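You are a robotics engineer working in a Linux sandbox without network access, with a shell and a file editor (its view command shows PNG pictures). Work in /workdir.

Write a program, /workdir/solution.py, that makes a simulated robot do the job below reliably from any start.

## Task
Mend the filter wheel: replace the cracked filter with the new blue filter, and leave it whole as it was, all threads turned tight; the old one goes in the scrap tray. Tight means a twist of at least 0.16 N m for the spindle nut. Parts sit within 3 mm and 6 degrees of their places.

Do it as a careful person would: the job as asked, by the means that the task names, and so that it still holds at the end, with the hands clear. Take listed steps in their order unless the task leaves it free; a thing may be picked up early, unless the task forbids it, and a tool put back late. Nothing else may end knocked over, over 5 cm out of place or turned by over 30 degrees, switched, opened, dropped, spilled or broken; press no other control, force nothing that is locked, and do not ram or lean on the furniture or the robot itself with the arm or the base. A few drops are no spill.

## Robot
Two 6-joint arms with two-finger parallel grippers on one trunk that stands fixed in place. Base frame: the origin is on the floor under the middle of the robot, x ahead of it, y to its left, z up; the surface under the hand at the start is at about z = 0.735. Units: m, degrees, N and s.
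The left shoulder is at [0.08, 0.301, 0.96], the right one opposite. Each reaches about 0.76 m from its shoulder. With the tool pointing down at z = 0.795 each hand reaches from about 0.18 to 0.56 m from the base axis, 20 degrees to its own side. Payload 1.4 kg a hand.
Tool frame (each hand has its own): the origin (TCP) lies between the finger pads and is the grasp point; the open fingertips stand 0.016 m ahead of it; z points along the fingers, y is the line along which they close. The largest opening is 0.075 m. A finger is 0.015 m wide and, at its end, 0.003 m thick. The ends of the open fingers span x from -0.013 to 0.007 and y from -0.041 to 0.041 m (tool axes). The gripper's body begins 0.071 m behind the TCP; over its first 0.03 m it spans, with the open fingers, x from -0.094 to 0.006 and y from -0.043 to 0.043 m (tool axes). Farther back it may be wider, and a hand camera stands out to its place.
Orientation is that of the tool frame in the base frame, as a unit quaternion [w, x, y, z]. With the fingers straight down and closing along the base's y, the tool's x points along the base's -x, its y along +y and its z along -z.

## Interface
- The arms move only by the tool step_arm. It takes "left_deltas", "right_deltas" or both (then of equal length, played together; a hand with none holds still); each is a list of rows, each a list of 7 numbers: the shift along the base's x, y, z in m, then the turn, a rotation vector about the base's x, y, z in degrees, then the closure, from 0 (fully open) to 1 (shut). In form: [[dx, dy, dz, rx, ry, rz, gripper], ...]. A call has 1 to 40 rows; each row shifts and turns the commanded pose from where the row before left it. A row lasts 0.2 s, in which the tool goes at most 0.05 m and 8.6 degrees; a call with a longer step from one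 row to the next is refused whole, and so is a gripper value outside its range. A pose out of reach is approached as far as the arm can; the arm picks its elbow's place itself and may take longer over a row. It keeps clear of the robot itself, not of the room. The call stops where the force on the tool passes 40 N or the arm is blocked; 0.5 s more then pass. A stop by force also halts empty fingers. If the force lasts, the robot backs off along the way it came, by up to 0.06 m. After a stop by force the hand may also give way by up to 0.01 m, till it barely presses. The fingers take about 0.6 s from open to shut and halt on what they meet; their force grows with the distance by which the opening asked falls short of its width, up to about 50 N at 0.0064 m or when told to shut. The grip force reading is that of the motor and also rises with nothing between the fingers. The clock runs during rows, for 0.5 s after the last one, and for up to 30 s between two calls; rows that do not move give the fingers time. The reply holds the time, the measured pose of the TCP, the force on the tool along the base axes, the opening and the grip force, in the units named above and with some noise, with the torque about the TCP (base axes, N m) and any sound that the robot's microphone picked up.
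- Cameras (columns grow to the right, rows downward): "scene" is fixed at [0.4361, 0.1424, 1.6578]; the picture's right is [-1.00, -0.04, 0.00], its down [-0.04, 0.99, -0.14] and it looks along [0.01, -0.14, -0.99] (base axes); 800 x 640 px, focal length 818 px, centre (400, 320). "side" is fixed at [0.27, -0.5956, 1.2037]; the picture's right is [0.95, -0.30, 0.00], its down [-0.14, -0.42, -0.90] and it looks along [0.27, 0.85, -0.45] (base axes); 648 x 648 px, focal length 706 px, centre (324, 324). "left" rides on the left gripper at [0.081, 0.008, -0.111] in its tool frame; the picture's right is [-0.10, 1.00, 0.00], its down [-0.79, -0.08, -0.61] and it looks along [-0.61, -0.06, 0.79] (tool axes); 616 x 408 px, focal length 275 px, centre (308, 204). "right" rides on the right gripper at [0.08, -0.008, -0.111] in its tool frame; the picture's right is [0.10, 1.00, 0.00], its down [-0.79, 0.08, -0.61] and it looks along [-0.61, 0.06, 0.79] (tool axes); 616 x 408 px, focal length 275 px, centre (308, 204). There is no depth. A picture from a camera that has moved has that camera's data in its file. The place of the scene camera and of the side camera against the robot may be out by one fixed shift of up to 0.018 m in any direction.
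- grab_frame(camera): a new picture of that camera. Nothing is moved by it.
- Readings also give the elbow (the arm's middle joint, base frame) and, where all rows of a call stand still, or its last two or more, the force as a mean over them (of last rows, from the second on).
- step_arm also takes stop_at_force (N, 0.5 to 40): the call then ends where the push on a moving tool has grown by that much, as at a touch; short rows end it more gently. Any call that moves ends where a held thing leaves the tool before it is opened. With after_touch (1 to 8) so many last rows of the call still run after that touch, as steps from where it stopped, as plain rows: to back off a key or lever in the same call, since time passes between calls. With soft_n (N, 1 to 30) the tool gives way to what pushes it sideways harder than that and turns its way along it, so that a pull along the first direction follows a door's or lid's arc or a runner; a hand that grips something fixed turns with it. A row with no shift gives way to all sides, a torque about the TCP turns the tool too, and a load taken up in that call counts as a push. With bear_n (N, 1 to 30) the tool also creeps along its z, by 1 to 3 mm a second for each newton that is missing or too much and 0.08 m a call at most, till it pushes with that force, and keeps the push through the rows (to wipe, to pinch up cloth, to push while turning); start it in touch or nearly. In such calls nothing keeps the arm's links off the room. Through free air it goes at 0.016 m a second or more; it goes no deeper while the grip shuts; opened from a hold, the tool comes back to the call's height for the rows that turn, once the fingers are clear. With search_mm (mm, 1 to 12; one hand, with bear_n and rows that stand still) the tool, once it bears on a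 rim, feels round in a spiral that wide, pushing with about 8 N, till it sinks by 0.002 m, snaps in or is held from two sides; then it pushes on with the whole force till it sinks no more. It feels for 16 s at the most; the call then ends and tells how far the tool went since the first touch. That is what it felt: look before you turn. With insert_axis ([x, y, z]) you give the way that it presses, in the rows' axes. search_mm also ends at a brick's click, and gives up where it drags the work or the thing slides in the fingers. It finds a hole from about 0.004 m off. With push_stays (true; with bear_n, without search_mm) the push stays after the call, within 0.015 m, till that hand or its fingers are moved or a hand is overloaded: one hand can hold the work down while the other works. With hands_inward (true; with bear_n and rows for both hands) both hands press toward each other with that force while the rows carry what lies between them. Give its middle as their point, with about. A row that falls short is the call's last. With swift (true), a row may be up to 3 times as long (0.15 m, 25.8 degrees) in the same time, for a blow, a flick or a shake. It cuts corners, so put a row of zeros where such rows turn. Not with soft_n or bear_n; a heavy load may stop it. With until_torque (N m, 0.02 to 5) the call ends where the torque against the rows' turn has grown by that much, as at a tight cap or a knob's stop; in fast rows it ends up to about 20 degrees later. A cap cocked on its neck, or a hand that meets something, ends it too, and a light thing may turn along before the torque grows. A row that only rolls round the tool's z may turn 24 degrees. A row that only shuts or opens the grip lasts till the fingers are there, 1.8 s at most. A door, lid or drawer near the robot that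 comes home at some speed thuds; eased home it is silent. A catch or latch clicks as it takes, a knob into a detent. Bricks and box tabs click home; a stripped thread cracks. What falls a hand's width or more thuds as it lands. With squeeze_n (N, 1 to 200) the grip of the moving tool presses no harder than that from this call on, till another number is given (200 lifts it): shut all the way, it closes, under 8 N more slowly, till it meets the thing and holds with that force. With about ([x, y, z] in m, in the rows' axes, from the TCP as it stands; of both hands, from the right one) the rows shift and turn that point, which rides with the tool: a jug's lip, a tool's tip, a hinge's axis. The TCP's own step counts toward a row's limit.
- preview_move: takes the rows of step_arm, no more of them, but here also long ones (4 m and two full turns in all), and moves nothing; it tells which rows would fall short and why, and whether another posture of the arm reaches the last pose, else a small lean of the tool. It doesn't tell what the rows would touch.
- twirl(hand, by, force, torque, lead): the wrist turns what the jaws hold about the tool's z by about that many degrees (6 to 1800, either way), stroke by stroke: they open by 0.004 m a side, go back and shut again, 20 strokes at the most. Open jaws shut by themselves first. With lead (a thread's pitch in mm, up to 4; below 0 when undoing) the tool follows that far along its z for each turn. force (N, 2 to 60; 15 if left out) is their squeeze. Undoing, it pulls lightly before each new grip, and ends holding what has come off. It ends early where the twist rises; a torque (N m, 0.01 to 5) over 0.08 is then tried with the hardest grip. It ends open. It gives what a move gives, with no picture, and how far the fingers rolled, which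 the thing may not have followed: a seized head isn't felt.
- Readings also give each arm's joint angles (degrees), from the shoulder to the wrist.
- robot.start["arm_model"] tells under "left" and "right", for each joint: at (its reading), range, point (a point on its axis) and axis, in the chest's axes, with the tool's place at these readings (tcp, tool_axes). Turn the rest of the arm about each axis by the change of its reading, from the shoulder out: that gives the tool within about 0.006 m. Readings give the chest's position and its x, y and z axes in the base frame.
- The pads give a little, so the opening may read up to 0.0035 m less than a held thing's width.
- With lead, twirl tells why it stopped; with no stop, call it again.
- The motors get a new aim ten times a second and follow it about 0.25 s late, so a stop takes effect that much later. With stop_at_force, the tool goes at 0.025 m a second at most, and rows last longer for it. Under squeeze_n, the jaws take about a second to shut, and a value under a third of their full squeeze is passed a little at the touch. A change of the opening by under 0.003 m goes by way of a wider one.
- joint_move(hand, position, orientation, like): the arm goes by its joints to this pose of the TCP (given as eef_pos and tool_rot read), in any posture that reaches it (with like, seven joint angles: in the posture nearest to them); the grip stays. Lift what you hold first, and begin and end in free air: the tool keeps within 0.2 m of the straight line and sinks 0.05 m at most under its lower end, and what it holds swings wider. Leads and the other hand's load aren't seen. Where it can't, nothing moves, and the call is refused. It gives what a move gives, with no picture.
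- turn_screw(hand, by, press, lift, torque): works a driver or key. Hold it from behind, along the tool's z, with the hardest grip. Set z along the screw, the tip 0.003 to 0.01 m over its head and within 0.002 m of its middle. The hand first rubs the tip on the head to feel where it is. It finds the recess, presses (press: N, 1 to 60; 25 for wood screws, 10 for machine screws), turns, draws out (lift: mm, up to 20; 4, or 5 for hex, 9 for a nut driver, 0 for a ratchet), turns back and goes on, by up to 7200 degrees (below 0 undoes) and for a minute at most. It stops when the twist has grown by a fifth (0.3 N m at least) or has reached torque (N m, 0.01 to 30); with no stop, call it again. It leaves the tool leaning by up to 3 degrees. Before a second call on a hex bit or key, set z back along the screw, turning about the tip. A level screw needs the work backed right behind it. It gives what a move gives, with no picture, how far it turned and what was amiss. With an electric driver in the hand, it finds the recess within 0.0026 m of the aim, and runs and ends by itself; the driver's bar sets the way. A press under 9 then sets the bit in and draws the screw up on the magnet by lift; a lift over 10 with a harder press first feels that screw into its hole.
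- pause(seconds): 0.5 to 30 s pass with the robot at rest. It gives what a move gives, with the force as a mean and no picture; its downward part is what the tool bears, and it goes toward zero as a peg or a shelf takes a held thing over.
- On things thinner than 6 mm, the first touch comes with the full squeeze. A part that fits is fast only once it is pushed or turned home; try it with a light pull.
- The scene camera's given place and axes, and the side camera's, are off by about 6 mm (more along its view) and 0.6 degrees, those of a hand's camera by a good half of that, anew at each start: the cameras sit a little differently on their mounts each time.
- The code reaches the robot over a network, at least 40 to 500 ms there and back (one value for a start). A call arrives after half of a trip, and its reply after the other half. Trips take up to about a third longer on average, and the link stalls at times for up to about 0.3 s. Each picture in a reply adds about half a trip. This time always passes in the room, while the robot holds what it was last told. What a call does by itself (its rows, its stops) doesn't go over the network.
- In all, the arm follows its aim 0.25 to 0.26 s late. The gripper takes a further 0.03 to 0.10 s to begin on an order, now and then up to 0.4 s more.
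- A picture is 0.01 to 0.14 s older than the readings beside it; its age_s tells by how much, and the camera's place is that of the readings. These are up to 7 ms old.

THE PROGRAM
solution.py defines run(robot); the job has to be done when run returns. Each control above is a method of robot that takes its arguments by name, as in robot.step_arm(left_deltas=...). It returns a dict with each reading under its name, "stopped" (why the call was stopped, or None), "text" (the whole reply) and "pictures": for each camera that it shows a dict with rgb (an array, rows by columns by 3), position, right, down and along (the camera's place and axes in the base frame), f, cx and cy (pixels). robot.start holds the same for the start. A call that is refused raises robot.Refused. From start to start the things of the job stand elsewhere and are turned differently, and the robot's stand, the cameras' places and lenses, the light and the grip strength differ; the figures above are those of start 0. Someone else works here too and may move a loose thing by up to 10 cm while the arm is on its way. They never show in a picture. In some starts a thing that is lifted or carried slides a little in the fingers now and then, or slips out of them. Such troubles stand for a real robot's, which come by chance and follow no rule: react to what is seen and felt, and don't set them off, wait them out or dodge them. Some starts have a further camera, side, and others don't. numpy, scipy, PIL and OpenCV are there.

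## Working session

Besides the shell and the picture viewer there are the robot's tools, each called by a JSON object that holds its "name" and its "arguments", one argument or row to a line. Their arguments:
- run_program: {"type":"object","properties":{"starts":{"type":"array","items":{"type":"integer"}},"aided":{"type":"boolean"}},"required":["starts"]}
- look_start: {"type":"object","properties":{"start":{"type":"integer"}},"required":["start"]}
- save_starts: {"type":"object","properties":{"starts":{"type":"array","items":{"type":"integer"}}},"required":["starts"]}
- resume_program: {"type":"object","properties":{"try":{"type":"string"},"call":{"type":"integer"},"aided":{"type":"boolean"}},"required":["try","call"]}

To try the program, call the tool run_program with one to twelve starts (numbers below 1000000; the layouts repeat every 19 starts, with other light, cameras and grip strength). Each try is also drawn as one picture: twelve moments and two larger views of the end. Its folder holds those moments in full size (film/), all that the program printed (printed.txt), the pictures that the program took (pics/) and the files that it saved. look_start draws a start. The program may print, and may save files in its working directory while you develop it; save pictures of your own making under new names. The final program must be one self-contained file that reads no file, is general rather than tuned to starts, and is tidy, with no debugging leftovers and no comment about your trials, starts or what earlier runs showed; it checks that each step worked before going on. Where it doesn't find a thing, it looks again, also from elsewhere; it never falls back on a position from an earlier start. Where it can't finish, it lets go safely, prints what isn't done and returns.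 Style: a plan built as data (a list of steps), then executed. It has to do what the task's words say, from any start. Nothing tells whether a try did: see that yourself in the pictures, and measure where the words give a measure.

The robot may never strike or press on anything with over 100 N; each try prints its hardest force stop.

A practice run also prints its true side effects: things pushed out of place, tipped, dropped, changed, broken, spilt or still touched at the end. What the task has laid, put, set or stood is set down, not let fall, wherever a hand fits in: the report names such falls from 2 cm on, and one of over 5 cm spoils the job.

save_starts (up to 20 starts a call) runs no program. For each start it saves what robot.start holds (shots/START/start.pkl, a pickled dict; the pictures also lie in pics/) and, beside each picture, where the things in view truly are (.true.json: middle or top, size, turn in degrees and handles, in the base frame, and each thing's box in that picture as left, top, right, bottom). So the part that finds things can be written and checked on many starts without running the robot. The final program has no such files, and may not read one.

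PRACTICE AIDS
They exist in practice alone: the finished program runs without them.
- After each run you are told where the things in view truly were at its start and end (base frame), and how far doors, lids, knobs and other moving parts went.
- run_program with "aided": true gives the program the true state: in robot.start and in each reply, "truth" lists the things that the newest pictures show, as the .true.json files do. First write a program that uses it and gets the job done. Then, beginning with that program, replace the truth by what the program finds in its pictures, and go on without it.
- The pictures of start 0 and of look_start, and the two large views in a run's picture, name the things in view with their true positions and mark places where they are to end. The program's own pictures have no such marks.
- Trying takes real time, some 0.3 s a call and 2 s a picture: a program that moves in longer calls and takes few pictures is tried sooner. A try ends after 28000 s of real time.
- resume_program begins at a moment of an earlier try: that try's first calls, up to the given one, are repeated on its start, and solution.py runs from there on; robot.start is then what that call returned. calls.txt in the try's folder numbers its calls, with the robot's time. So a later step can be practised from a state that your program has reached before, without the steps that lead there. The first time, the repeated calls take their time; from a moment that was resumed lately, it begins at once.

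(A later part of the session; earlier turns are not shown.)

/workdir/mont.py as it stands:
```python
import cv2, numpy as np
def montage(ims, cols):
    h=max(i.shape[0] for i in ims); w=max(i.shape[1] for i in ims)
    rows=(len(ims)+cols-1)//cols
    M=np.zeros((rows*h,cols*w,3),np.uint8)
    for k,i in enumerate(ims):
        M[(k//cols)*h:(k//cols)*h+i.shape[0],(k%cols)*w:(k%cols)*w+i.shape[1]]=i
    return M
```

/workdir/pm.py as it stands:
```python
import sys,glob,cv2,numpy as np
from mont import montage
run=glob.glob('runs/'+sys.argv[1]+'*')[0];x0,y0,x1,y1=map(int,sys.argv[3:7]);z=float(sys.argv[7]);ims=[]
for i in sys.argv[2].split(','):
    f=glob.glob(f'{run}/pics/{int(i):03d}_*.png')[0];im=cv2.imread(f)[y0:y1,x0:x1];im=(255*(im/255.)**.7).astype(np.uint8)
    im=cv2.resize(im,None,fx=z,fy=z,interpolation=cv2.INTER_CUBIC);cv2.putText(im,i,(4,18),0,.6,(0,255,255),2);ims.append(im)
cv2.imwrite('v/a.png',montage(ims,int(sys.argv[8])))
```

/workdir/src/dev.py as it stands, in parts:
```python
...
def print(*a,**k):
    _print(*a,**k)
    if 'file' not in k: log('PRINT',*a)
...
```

View /workdir/v/a.png

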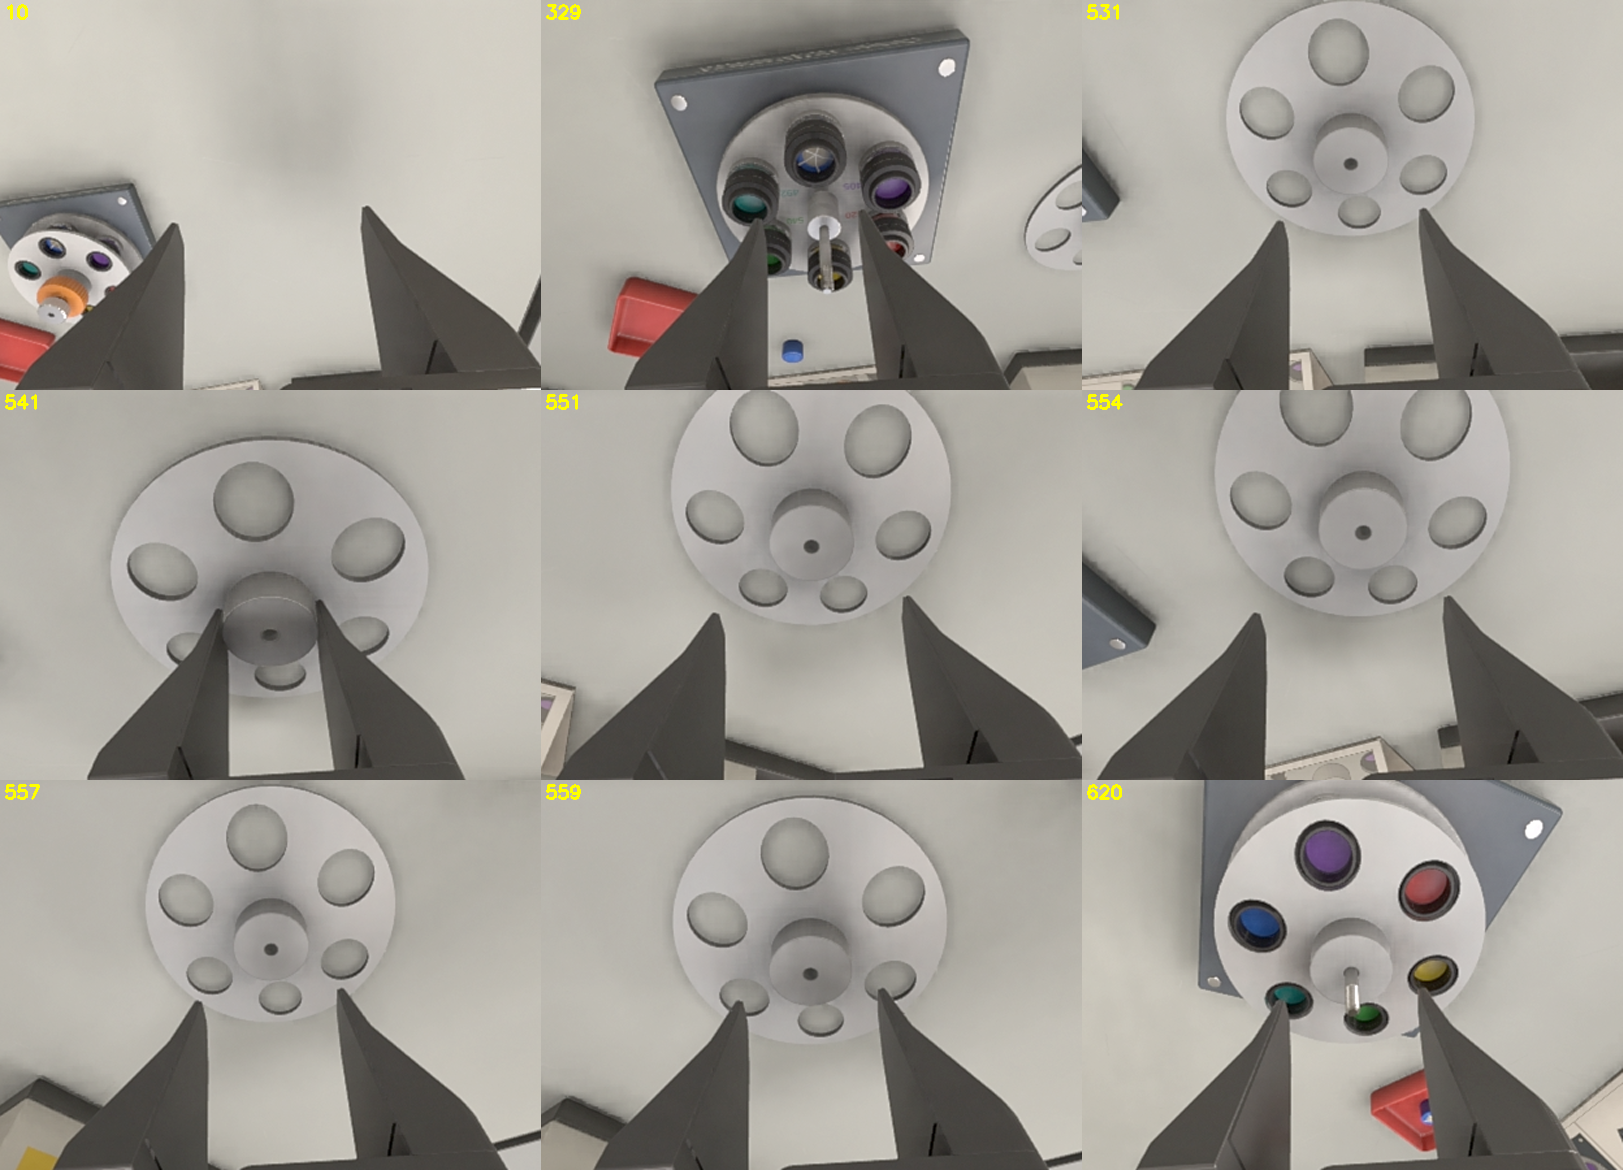

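```bash
cd /workdir && grep -n "def " solution.py | sed -n '/1730/,$p' | head -5; sed -n 1735,2027p solution.py
```

```text
    def suspects(self, part):
        """Spots, with a span, where a fallen part may be: new marks on the table, what is under its
        last place, and the other things. The circle round that place widens with every picture."""
        scene = self.scene
        last = scene.perch(part, (part if part.at else scene.module).place[:3, 3])[:3, 3]
        waiting = [(norm(spot - last) + CIRCLE, spot, span) for spot, span in [(last, 0.03)] + scene.nooks(part)]
        for index, view in enumerate(self.pictures(), 1):
            if part.at and scene.locate_seated(view, part) and self.truly_seated(part):
                return
            marks = [spot for spot in likely_spots(view, part, 8) if scene.is_new(spot, part)]
            waiting += [(norm(spot[:2] - last[:2]) + 0.02 * rank, spot, 0.02) for rank, spot in enumerate(marks)]
            waiting.sort(key=lambda suspect: suspect[0])
            while waiting and waiting[0][0] < index * CIRCLE:
                yield waiting.pop(0)[1:]

    def close_ups(self, spot):
        """Two close pictures of a spot, from different sides; none if no hand gets there."""
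        for side, arm in self.arms.items():
            tools = list(islice(self.vantages(arm, spot, 0.16, (30, -30, 0, 55, -55)), 2))
            if len(tools) == 2:
                for tool in tools:
                    self.engage(side).jaws(FULL_OPENING)
                    self.travel(arm, tool)
                    yield self.scene.observe(arm)
                return

    def truly_seated(self, part):
        """Whether a close picture bears out that a fallen part has dropped onto its seat."""
        part.lost = True
        return any(self.scene.locate_seated(view, part) for view in self.close_ups(part.place[:3, 3]))

    def examine(self, part, spot, span=0.01, least=LIKELY):
        """Look for a fallen part about a spot; returns the merit of the find, and under `least` the part
        is lost. What no grip would take is more likely something else."""
        views, at, posture = list(self.close_ups(spot)), part.at, part.posture
        if not views:
            return 0
        merit = self.scene.identify(views, part, spot, span)
        if merit > LIKELY and part.base is None and self.choose(part, part.at, part.at)[0] > TOLERABLE:
            merit -= 0.2
        if merit < least:
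            part.at, part.lost = at, True
            part.rest_in(posture)
        return merit

    def track_down(self, part):
        """Examine one suspect spot after another till a find is certain; else go back to the likeliest."""
        part.rest_in(part.postures[0])
        visits = []
        for spot, span in self.suspects(part):
            if all(norm(spot - old) > 0.02 or span > wide + 0.01 for _, old, wide in visits):
                visits.append((self.examine(part, spot, span, CERTAIN), spot, span))
            if not part.lost:
                return
        if part.lost and visits:
            self.examine(part, *max(visits, key=lambda visit: visit[0])[1:])
        if part.lost:
            raise Mishap(f"the fallen {part.name} is nowhere to be seen")

    def turning_place(self, part):
        """A berth and a yaw at which the left hand can lean both ways; where the part rests, if that will do."""
        arm, obstacles = self.arms["left"], self.scene.obstacles(part)
        options = [(part.at, yaw) for yaw in YAWS if self.scene.stands_free(part)]
        options += [(Berth(None, pose(turn(UP * yaw), spot.place[:3, 3]), keyed=True), yaw)
                    for spot in islice(self.spots(part, TURNING_SPOT), 12) for yaw in YAWS]
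        costs = [8 * (berth is not part.at) + sum(
            awkwardness(arm, grasp(part, berth.place, yaw, lean), part, obstacles, HOVER) for lean in TURNING_LEANS)
            for berth, yaw in options]
        if min(costs, default=np.inf) > CLASH:
            raise Mishap(f"there is no room to turn the {part.name} over")
        return options[np.argmin(costs)]

    def tip_over(self, part, yaw, posture):
        """Give a tumbled part a quarter turn, gripped with the hand leaning one way, and set down leaning the other."""
        if not part.lying:
            part.put_at(pose(turn(UP * (yaw + 180)), part.place[:3, 3]))
        foot, yaw = levelled(part.place, TABLE)[:3, 3], yaw_of(grasp(part, part.place, yaw, 0))
        first, second = sorted(TURNING_LEANS, reverse=bool(abs(wrap(heading(part.place[:3, 0]) - yaw)) > 90))
        arm = self.pick(part, "left", yaw, first)
        part.put_at(part.place @ part.posture.rest @ inv(posture.rest), arm)
        part.rest_in(posture)
        self.set_down(arm, part, Berth(None, pose(tool_turn(yaw, second) @ part.at.local[:3, :3], foot)))

    def rescue(self, part):
        """Find a fallen part and stand it upright on the table, unless it has dropped where it belongs."""
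        for _ in range(7):
            if not part.lost:
                self.examine(part, part.place[:3, 3])
            if part.lost:
                self.track_down(part)
            scrapped = part.base is self.scene.tray and part.name == "cracked filter"
            if scrapped or part.base is self.scene.module or part.upright and self.scene.stands_free(part):
                part.fallen = False
                return
            if part.upright:
                self.bring(part, list(islice(self.spots(part, LAY_BY), 3)))
                continue
            berth, yaw = self.turning_place(part)
            if berth is part.at:
                self.tip_over(part, yaw, part.postures[part.postures.index(part.posture) - 1])
            else:
                self.bring(part, [berth])
        raise Mishap(f"the {part.name} does not come to stand upright")


# ---------------------------------------------------------------- the job

STROKES = ((120, 16), (90, 25), (60, 51))      # degrees, and the steepest lean for them
NUT_SQUEEZE = 35
SNUG_TWIST, TIGHT_TWIST, AMPLE_TWIST = 0.14, 0.25, 0.31      # N m as read, with the wrist's friction
TRAY_SPOTS = ((0, 0), (0, -15), (0, 15), (-28, 0), (28, 0))      # mm from the middle
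OVERREACHES = ((0, 0), (8, 17 * MM), (14, 35 * MM))      # more lean, and the height that the camera needs for it
ATTEMPTS = 8


class Job(Handler):

    def survey(self, *things):
        scene = self.scene
        self.find(scene.module)
        strength = [[] for _ in SLOTS]
        for view in self.study_module(self.engage("left", study=False)) if scene.slot is None else ():
            glasses = np.c_[SLOTS, np.full(len(SLOTS), 55)] * MM
            covered = hidden(glasses, carry(inv(scene.module.place), view.eye), [drum(29, 60, 108)])
            for slot in np.flatnonzero(~covered):
                strength[slot].append(glass_colour(view, carry(scene.module.place, glasses[slot])))
        if scene.slot is None:
            strength = [max((value for value in seen if value is not None), default=1) for seen in strength]
            if min(strength) > 0.25:
                raise Mishap("no filter looks cracked")
            scene.assume_whole(int(np.argmin(strength)))
        for lookout in reversed(NEAR_LOOKOUTS):
            scene.map_table(self.look_from(*lookout))
        self.find(*things)

    def stance(self, arm, nut):
        """The middle yaw, the lean and the length of the strokes that the hand can make."""
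        for stroke, steepest in STROKES:
            yaw = np.clip(heading(nut.place[:3, 3] - ARM_FOOT[arm.side]), stroke / 2 - 76, 76 - stroke / 2)
            for lean in LEANS[:LEANS.index(steepest) + 1]:
                if all(arm.slack(raised(grasp(nut, nut.place, yaw + aside, lean), height)) > 8
                       for aside in (-stroke / 2, 0, stroke / 2) for height in (0, 0.03)):
                    return yaw, lean, stroke
        raise Mishap("the nut is out of reach")

    def strokes(self, arm, nut, way):
        """Grip the nut anew for one stroke after another, and yield the stroke's angle;
        `way` is +1 to undo, -1 to do up."""
        yaw, lean, stroke = self.stance(arm, nut)
        yaw -= way * stroke / 2
        self.close_in(arm, nut, yaw, lean)
        for _ in range(int(1.7 * 360 * THREAD / PITCH / stroke)):
            self.shut_on(arm, nut, NUT_SQUEEZE)
            yield way * stroke
            arm.jaws(nut.grip.opening * MM)
            arm.circle(nut.place, yaw - yaw_of(arm.place))
            for _ in range(3):
                self.check(arm, nut)
                goal = grasp(nut, nut.place, yaw, lean)
                error = norm(goal[:3, 3] - arm.place[:3, 3])
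                arm.move(goal, 0.004)
                if error < 2 * MM:
                    break

    def unscrew(self, nut):
        self.find(nut)
        if nut.base is not self.scene.module:
            return
        arm = self.engage("left")
        for stroke in self.strokes(arm, nut, 1):
            arm.circle(nut.place, stroke, PITCH)
            if height_over(nut, self.scene.seat_of(nut)) > -2 * MM:
                foot, start = nut.place, arm.place
                if arm.feel(0.010, limit=3 * MM):
                    nut.put_at(raised(foot, arm.place[2, 3] - start[2, 3]), arm)
                    arm.load = nut
                    return arm.move(raised(arm.place, 0.02), 0.005)
        raise Mishap("the nut does not come off")

    def set_aside(self, part):
        self.find(part)
        if part.base is not None:
            self.bring(part, list(islice(self.spots(part, LAY_BY), 3)))

    def scrap_berths(self, part):
        """Places on the tray's floor. If no hand gets that far, it leans out further and stays a little higher."""
        tray = self.scene.tray
        floor = [carry(tray.place, (x * MM, y * MM, TRAY_FLOOR)) for x, y in TRAY_SPOTS]
        for lean, height in OVERREACHES:
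            berths = [Berth(tray, inv(tray.place) @ pose(turn((0, -lean, 0)), spot + height * UP)) for spot in floor]
            if any(self.choose(part, berth, berth)[0] < TOLERABLE for berth in berths):
                return berths
        raise Mishap("the scrap tray is out of reach")

    def scrap(self, part):
        tray = self.scene.tray
        self.find(tray, part)
        if part.base is not tray:
            self.bring(part, self.scrap_berths(part))
        if part.base is not tray:
            raise Mishap(f"the {part.name} is not in the tray")

    def fit(self, part):
        self.find(part)
        seat = self.scene.seat_of(part)
        if not sits(part, seat):
            self.bring(part, [seat])
        if not sits(part, seat):
            raise Mishap(f"the {part.name} stands proud of its seat")

    def wring(self, arm, nut):
        """Turn the nut on in small steps with the hardest grip; tells whether it got tight."""
        arm.jaws(0, squeeze_n=60)
        twists, held = [], 0
        while held < AMPLE_TWIST and len(twists) < 16:
            arm.circle(nut.place, -2.5)
            twists.append(arm.twist)
            held = max(held, sum(twists[-3:]) / 3)
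        return held > TIGHT_TWIST

    def tighten(self, nut):
        self.fit(nut)
        arm, snug = self.engage("left"), False
        for stroke in self.strokes(arm, nut, -1):
            low = height_over(nut, self.scene.seat_of(nut)) < 1.3 * MM - THREAD
            if not (snug and low):
                arm.follow([arm.place, raised(arm.place, -1 * MM)])
                arm.circle(nut.place, stroke, PITCH, 4 if low else 7.5, until_torque=SNUG_TWIST)
                snug = bool(arm.stopped) or arm.twist > SNUG_TWIST
            elif snug := self.wring(arm, nut):
                arm.jaws(nut.grip.opening * MM)
                return arm.move(raised(arm.place, 0.04), 0.008)
        raise Mishap("the nut does not get tight")

    def withdraw(self):
        self.go_home()

    def recover(self):
        """After a mishap: hands up, and whatever they hold onto the table."""
        for arm in self.arms.values():
            if arm.place[2, 3] < TABLE + 0.15:
                if not arm.load:
                    arm.jaws(max(arm.opening + 0.008, 0.034))
                arm.rise(min(0.07, TABLE + 0.16 - arm.place[2, 3]), 0.005)
            if arm.load:
                self.bring(arm.load, list(islice(self.spots(arm.load, HANDOVER), 4)))

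    def perform(self, action, *names):
        """Carry out one step of the plan, with further attempts; tells whether it worked."""
        self.tried.clear()
        for attempt in range(ATTEMPTS):
            try:
                if attempt:
                    self.recover()
                action(self, *(self.scene.things[name] for name in names))
                return True
            except Mishap as mishap:
                print(f"{describe(action, *names)}: {mishap}")
        return False


PLAN = [
    (Job.survey, "scrap tray", "new filter"),
    (Job.unscrew, "spindle nut"),
    (Job.set_aside, "spindle nut"),
    (Job.set_aside, "belt pulley"),
    (Job.set_aside, "wheel cover"),
    (Job.set_aside, "baffle ring"),
    (Job.scrap, "cracked filter"),
    (Job.fit, "new filter"),
    (Job.fit, "baffle ring"),
    (Job.fit, "wheel cover"),
    (Job.fit, "belt pulley"),
    (Job.fit, "spindle nut"),
    (Job.tighten, "spindle nut"),
    (Job.withdraw,),
]


def describe(action, *names):
    return f"{action.__name__.replace('_', ' ')} {', '.join(names)}".strip()


def run(robot):
    job = Job(robot)
    for index, step in enumerate(PLAN):
        if not job.perform(*step):
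            job.perform(Job.recover)
            job.perform(Job.withdraw)
            print("Not done:", "; ".join(describe(*left) for left in PLAN[index:]))
            return
    print("Done.")
```

```bash
cd /workdir && tail -150 runs/058_start418/calls.txt | awk '{printf "%s:%s:%s ", $1,$2,substr($4,1,4)}'; echo; ls runs/058_start418/pics | grep -v json | tail -50 | tr '\n' ' '; cat build.sh
```

```text
724:887.6:step 725:889.4:step 726:890.2:step 727:894.5:step 728:896.0:step 729:899.9:step 730:900.0:grab 731:901.1:step 732:901.3:grab 733:902.4:step 734:902.5:grab 735:903.6:step 736:905.5:step 737:906.4:step 738:910.6:step 739:911.7:step 740:915.6:step 741:915.7:grab 742:916.8:step 743:917.0:grab 744:918.0:step 745:920.0:step 746:920.9:step 747:925.2:step 748:926.6:step 749:930.5:step 750:930.7:grab 751:931.9:step 752:932.0:grab 753:933.1:step 754:933.2:grab 755:934.3:step 756:936.2:step 757:937.1:step 758:941.8:step 759:942.9:step 760:946.8:step 761:946.9:grab 762:948.2:step 763:948.4:grab 764:949.5:step 765:949.6:grab 766:950.7:step 767:952.7:step 768:953.5:step 769:957.8:step 770:959.3:step 771:963.2:step 772:963.3:grab 773:964.7:step 774:964.9:grab 775:966.0:step 776:967.9:step 777:968.8:step 778:973.1:step 779:974.1:step 780:978.0:step 781:978.1:grab 782:979.2:step 783:979.4:grab 784:980.5:step 785:982.5:step 786:983.3:step 787:988.0:step 788:989.0:step 789:992.9:step 790:993.1:grab 791:994.2:step 792:996.1:step 793:997.0:step 794:1001.7:step 795:1003.2:step 796:1007.1:step 797:1007.2:grab 798:1008.3:step 799:1008.5:grab 800:1009.6:step 801:1009.7:grab 802:1010.8:step 803:1012.6:step 804:1013.4:step 805:1017.9:step 806:1019.0:step 807:1022.9:step 808:1023.0:grab 809:1024.1:step 810:1024.3:grab 811:1025.4:step 812:1025.5:grab 813:1026.6:step 814:1028.1:step 815:1029.0:step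 816:1033.7:step 817:1034.7:step 818:1038.6:step 819:1038.8:grab 820:1039.9:step 821:1040.0:grab 822:1041.1:step 823:1042.9:step 824:1043.8:step 825:1048.5:step 826:1049.5:step 827:1053.4:step 828:1053.5:grab 829:1054.7:step 830:1054.8:grab 831:1055.9:step 832:1057.7:step 833:1058.6:step 834:1065.5:step 835:1066.5:step 836:1070.4:step 837:1070.6:grab 838:1071.7:step 839:1071.9:grab 840:1073.0:step 841:1075.0:step 842:1075.8:step 843:1083.3:step 844:1084.8:step 845:1088.7:step 846:1088.8:grab 847:1089.9:step 848:1090.1:grab 849:1091.2:step 850:1091.4:grab 851:1092.5:step 852:1094.3:step 853:1095.2:step 854:1102.7:step 855:1103.8:step 856:1107.5:step 857:1107.6:grab 858:1108.7:step 859:1108.9:grab 860:1110.0:step 861:1112.4:step 862:1113.8:step 863:1114.6:step 864:1115.5:step 865:1116.4:step 866:1117.3:step 867:1118.2:step 868:1119.0:step 869:1119.9:step 870:1120.9:step 871:1122.0:step 872:1123.9:step 873:1127.2:step 
723_left.png 726_left.png 729_left.png 731_left.png 733_left.png 735_left.png 737_left.png 739_left.png 741_left.png 747_left.png 749_left.png 757_left.png 759_left.png 766_left.png 768_left.png 775_left.png 777_left.png 784_left.png 787_left.png 789_left.png 796_left.png 798_left.png 805_left.png 807_left.png 809_left.png 816_left.png 818_left.png 821_left.png 828_left.png 830_left.png 837_left.png 839_left.png 846_left.png 854_left.png 856_left.png 858_left.png 865_left.png 867_left.png 869_left.png 876_left.png 878_left.png 885_left.png 888_left.png 895_left.png 897_left.png 904_left.png 906_left.png 908_left.png 915_left.png 917_left.png # sh build.sh final | sh build.sh [RESUME python expr] [UNTIL] [extra file]
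cat src/[a-z]_*.py > solution.py
if [ "$1" != final ]; then cat src/dev.py >> solution.py; echo "RESUME=${1:-None};UNTIL=${2:-None}" >> solution.py; [ -n "$3" ] && cat $3 >> solution.py; fi
python3 -m py_compile solution.py
```

```bash
cd /workdir && for d in runs/058_*; do python3 - "$d" <<'E'
import sys
rows=[l.split() for l in open(sys.argv[1]+'/calls.txt')]
last=max(i for i,r in enumerate(rows) if r[3]=='grab_frame')
t=[float(r[1]) for r in rows[last:]]
print(sys.argv[1][-3:],len(t)-1,[round(b-a,1) for a,b in zip(t,t[1:])])
E
done; python3 pm.py 058_start418 895,904,908,915,917 200 60 416 260 2.4 3
```

```text
412 11 [1.3, 1.8, 1.0, 1.0, 1.1, 1.0, 1.0, 1.0, 1.4, 2.0, 3.2]
413 11 [0.9, 1.4, 1.2, 0.8, 0.8, 0.8, 0.7, 0.9, 1.0, 1.8, 2.3]
414 11 [1.2, 1.4, 0.9, 0.9, 1.0, 0.9, 0.9, 1.0, 1.2, 1.9, 2.9]
415 13 [1.1, 1.2, 1.4, 0.8, 0.8, 0.9, 0.8, 0.8, 0.9, 0.8, 1.0, 1.9, 3.2]
416 12 [0.9, 1.4, 0.8, 0.8, 0.8, 0.7, 0.8, 0.8, 0.8, 1.4, 1.8, 3.1]
417 12 [1.2, 1.5, 0.9, 0.9, 0.9, 0.9, 0.9, 1.0, 1.0, 1.1, 1.9, 3.5]
418 14 [1.1, 2.4, 1.4, 0.8, 0.9, 0.9, 0.9, 0.9, 0.8, 0.9, 1.0, 1.1, 1.9, 3.3]
419 12 [1.5, 1.5, 1.5, 1.0, 0.9, 1.0, 1.0, 1.0, 1.0, 1.1, 2.2, 4.2]
420 13 [0.9, 1.4, 0.8, 0.7, 0.8, 0.8, 0.7, 0.8, 0.8, 0.7, 1.0, 1.8, 3.6]
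421 12 [1.1, 1.2, 1.4, 0.9, 0.8, 0.9, 0.8, 0.9, 0.8, 1.5, 1.8, 3.7]
422 13 [1.3, 1.5, 1.0, 1.0, 1.0, 1.0, 1.2, 1.0, 0.9, 1.1, 1.5, 2.1, 3.9]
423 11 [1.3, 1.5, 1.4, 0.9, 1.0, 1.0, 0.9, 0.9, 1.1, 2.0, 3.9]
```

View /workdir/v/a.png

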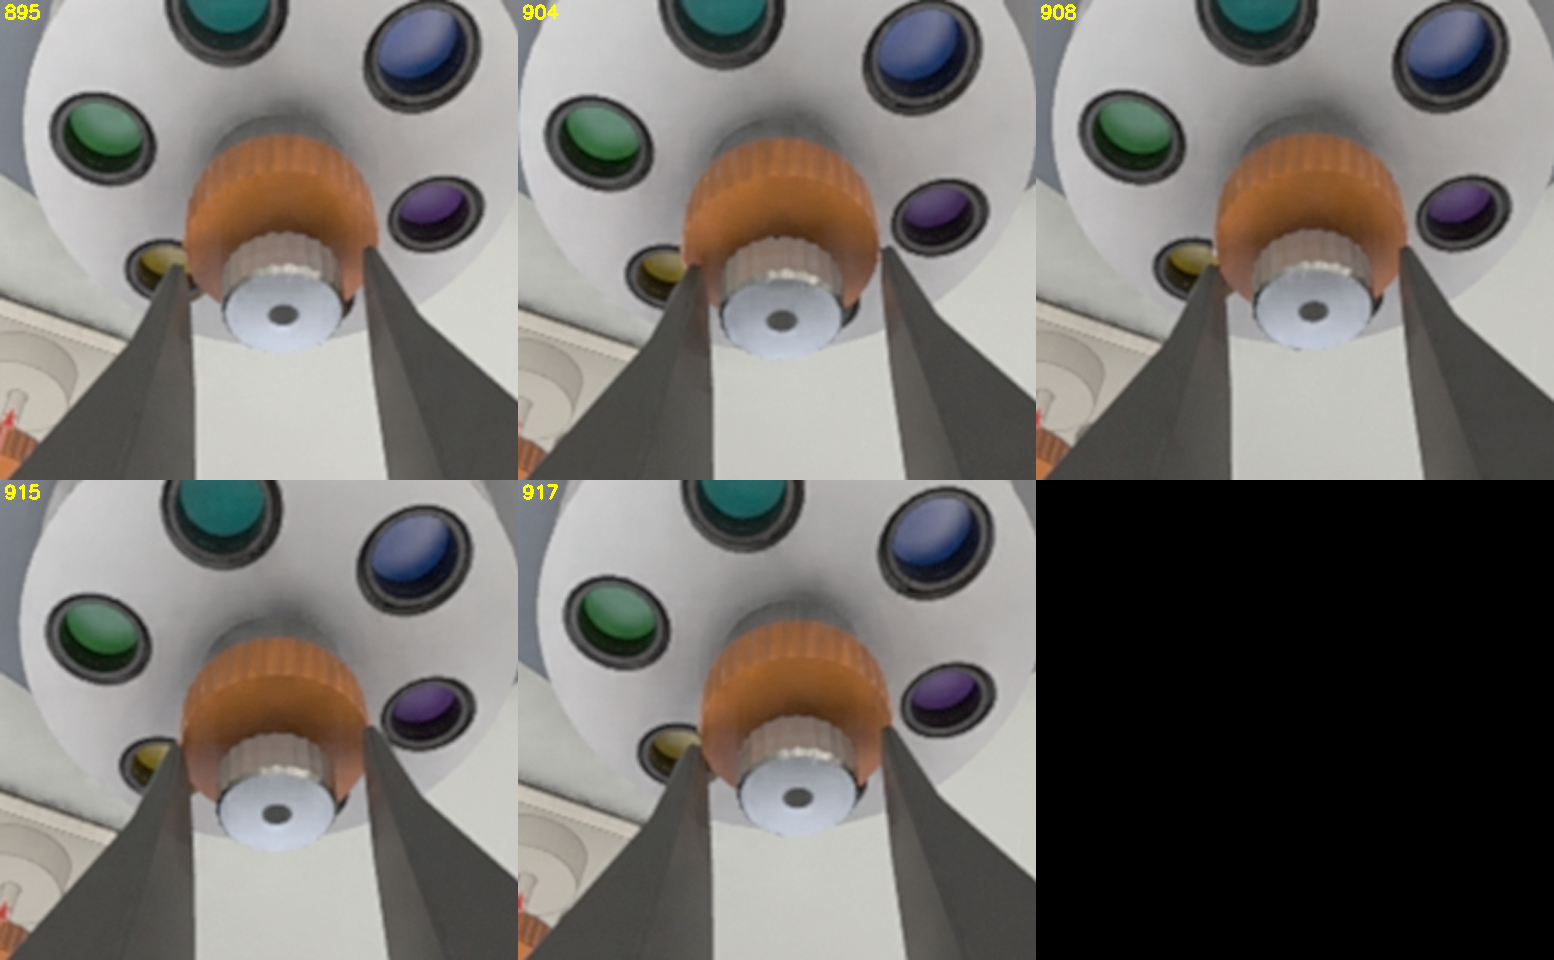

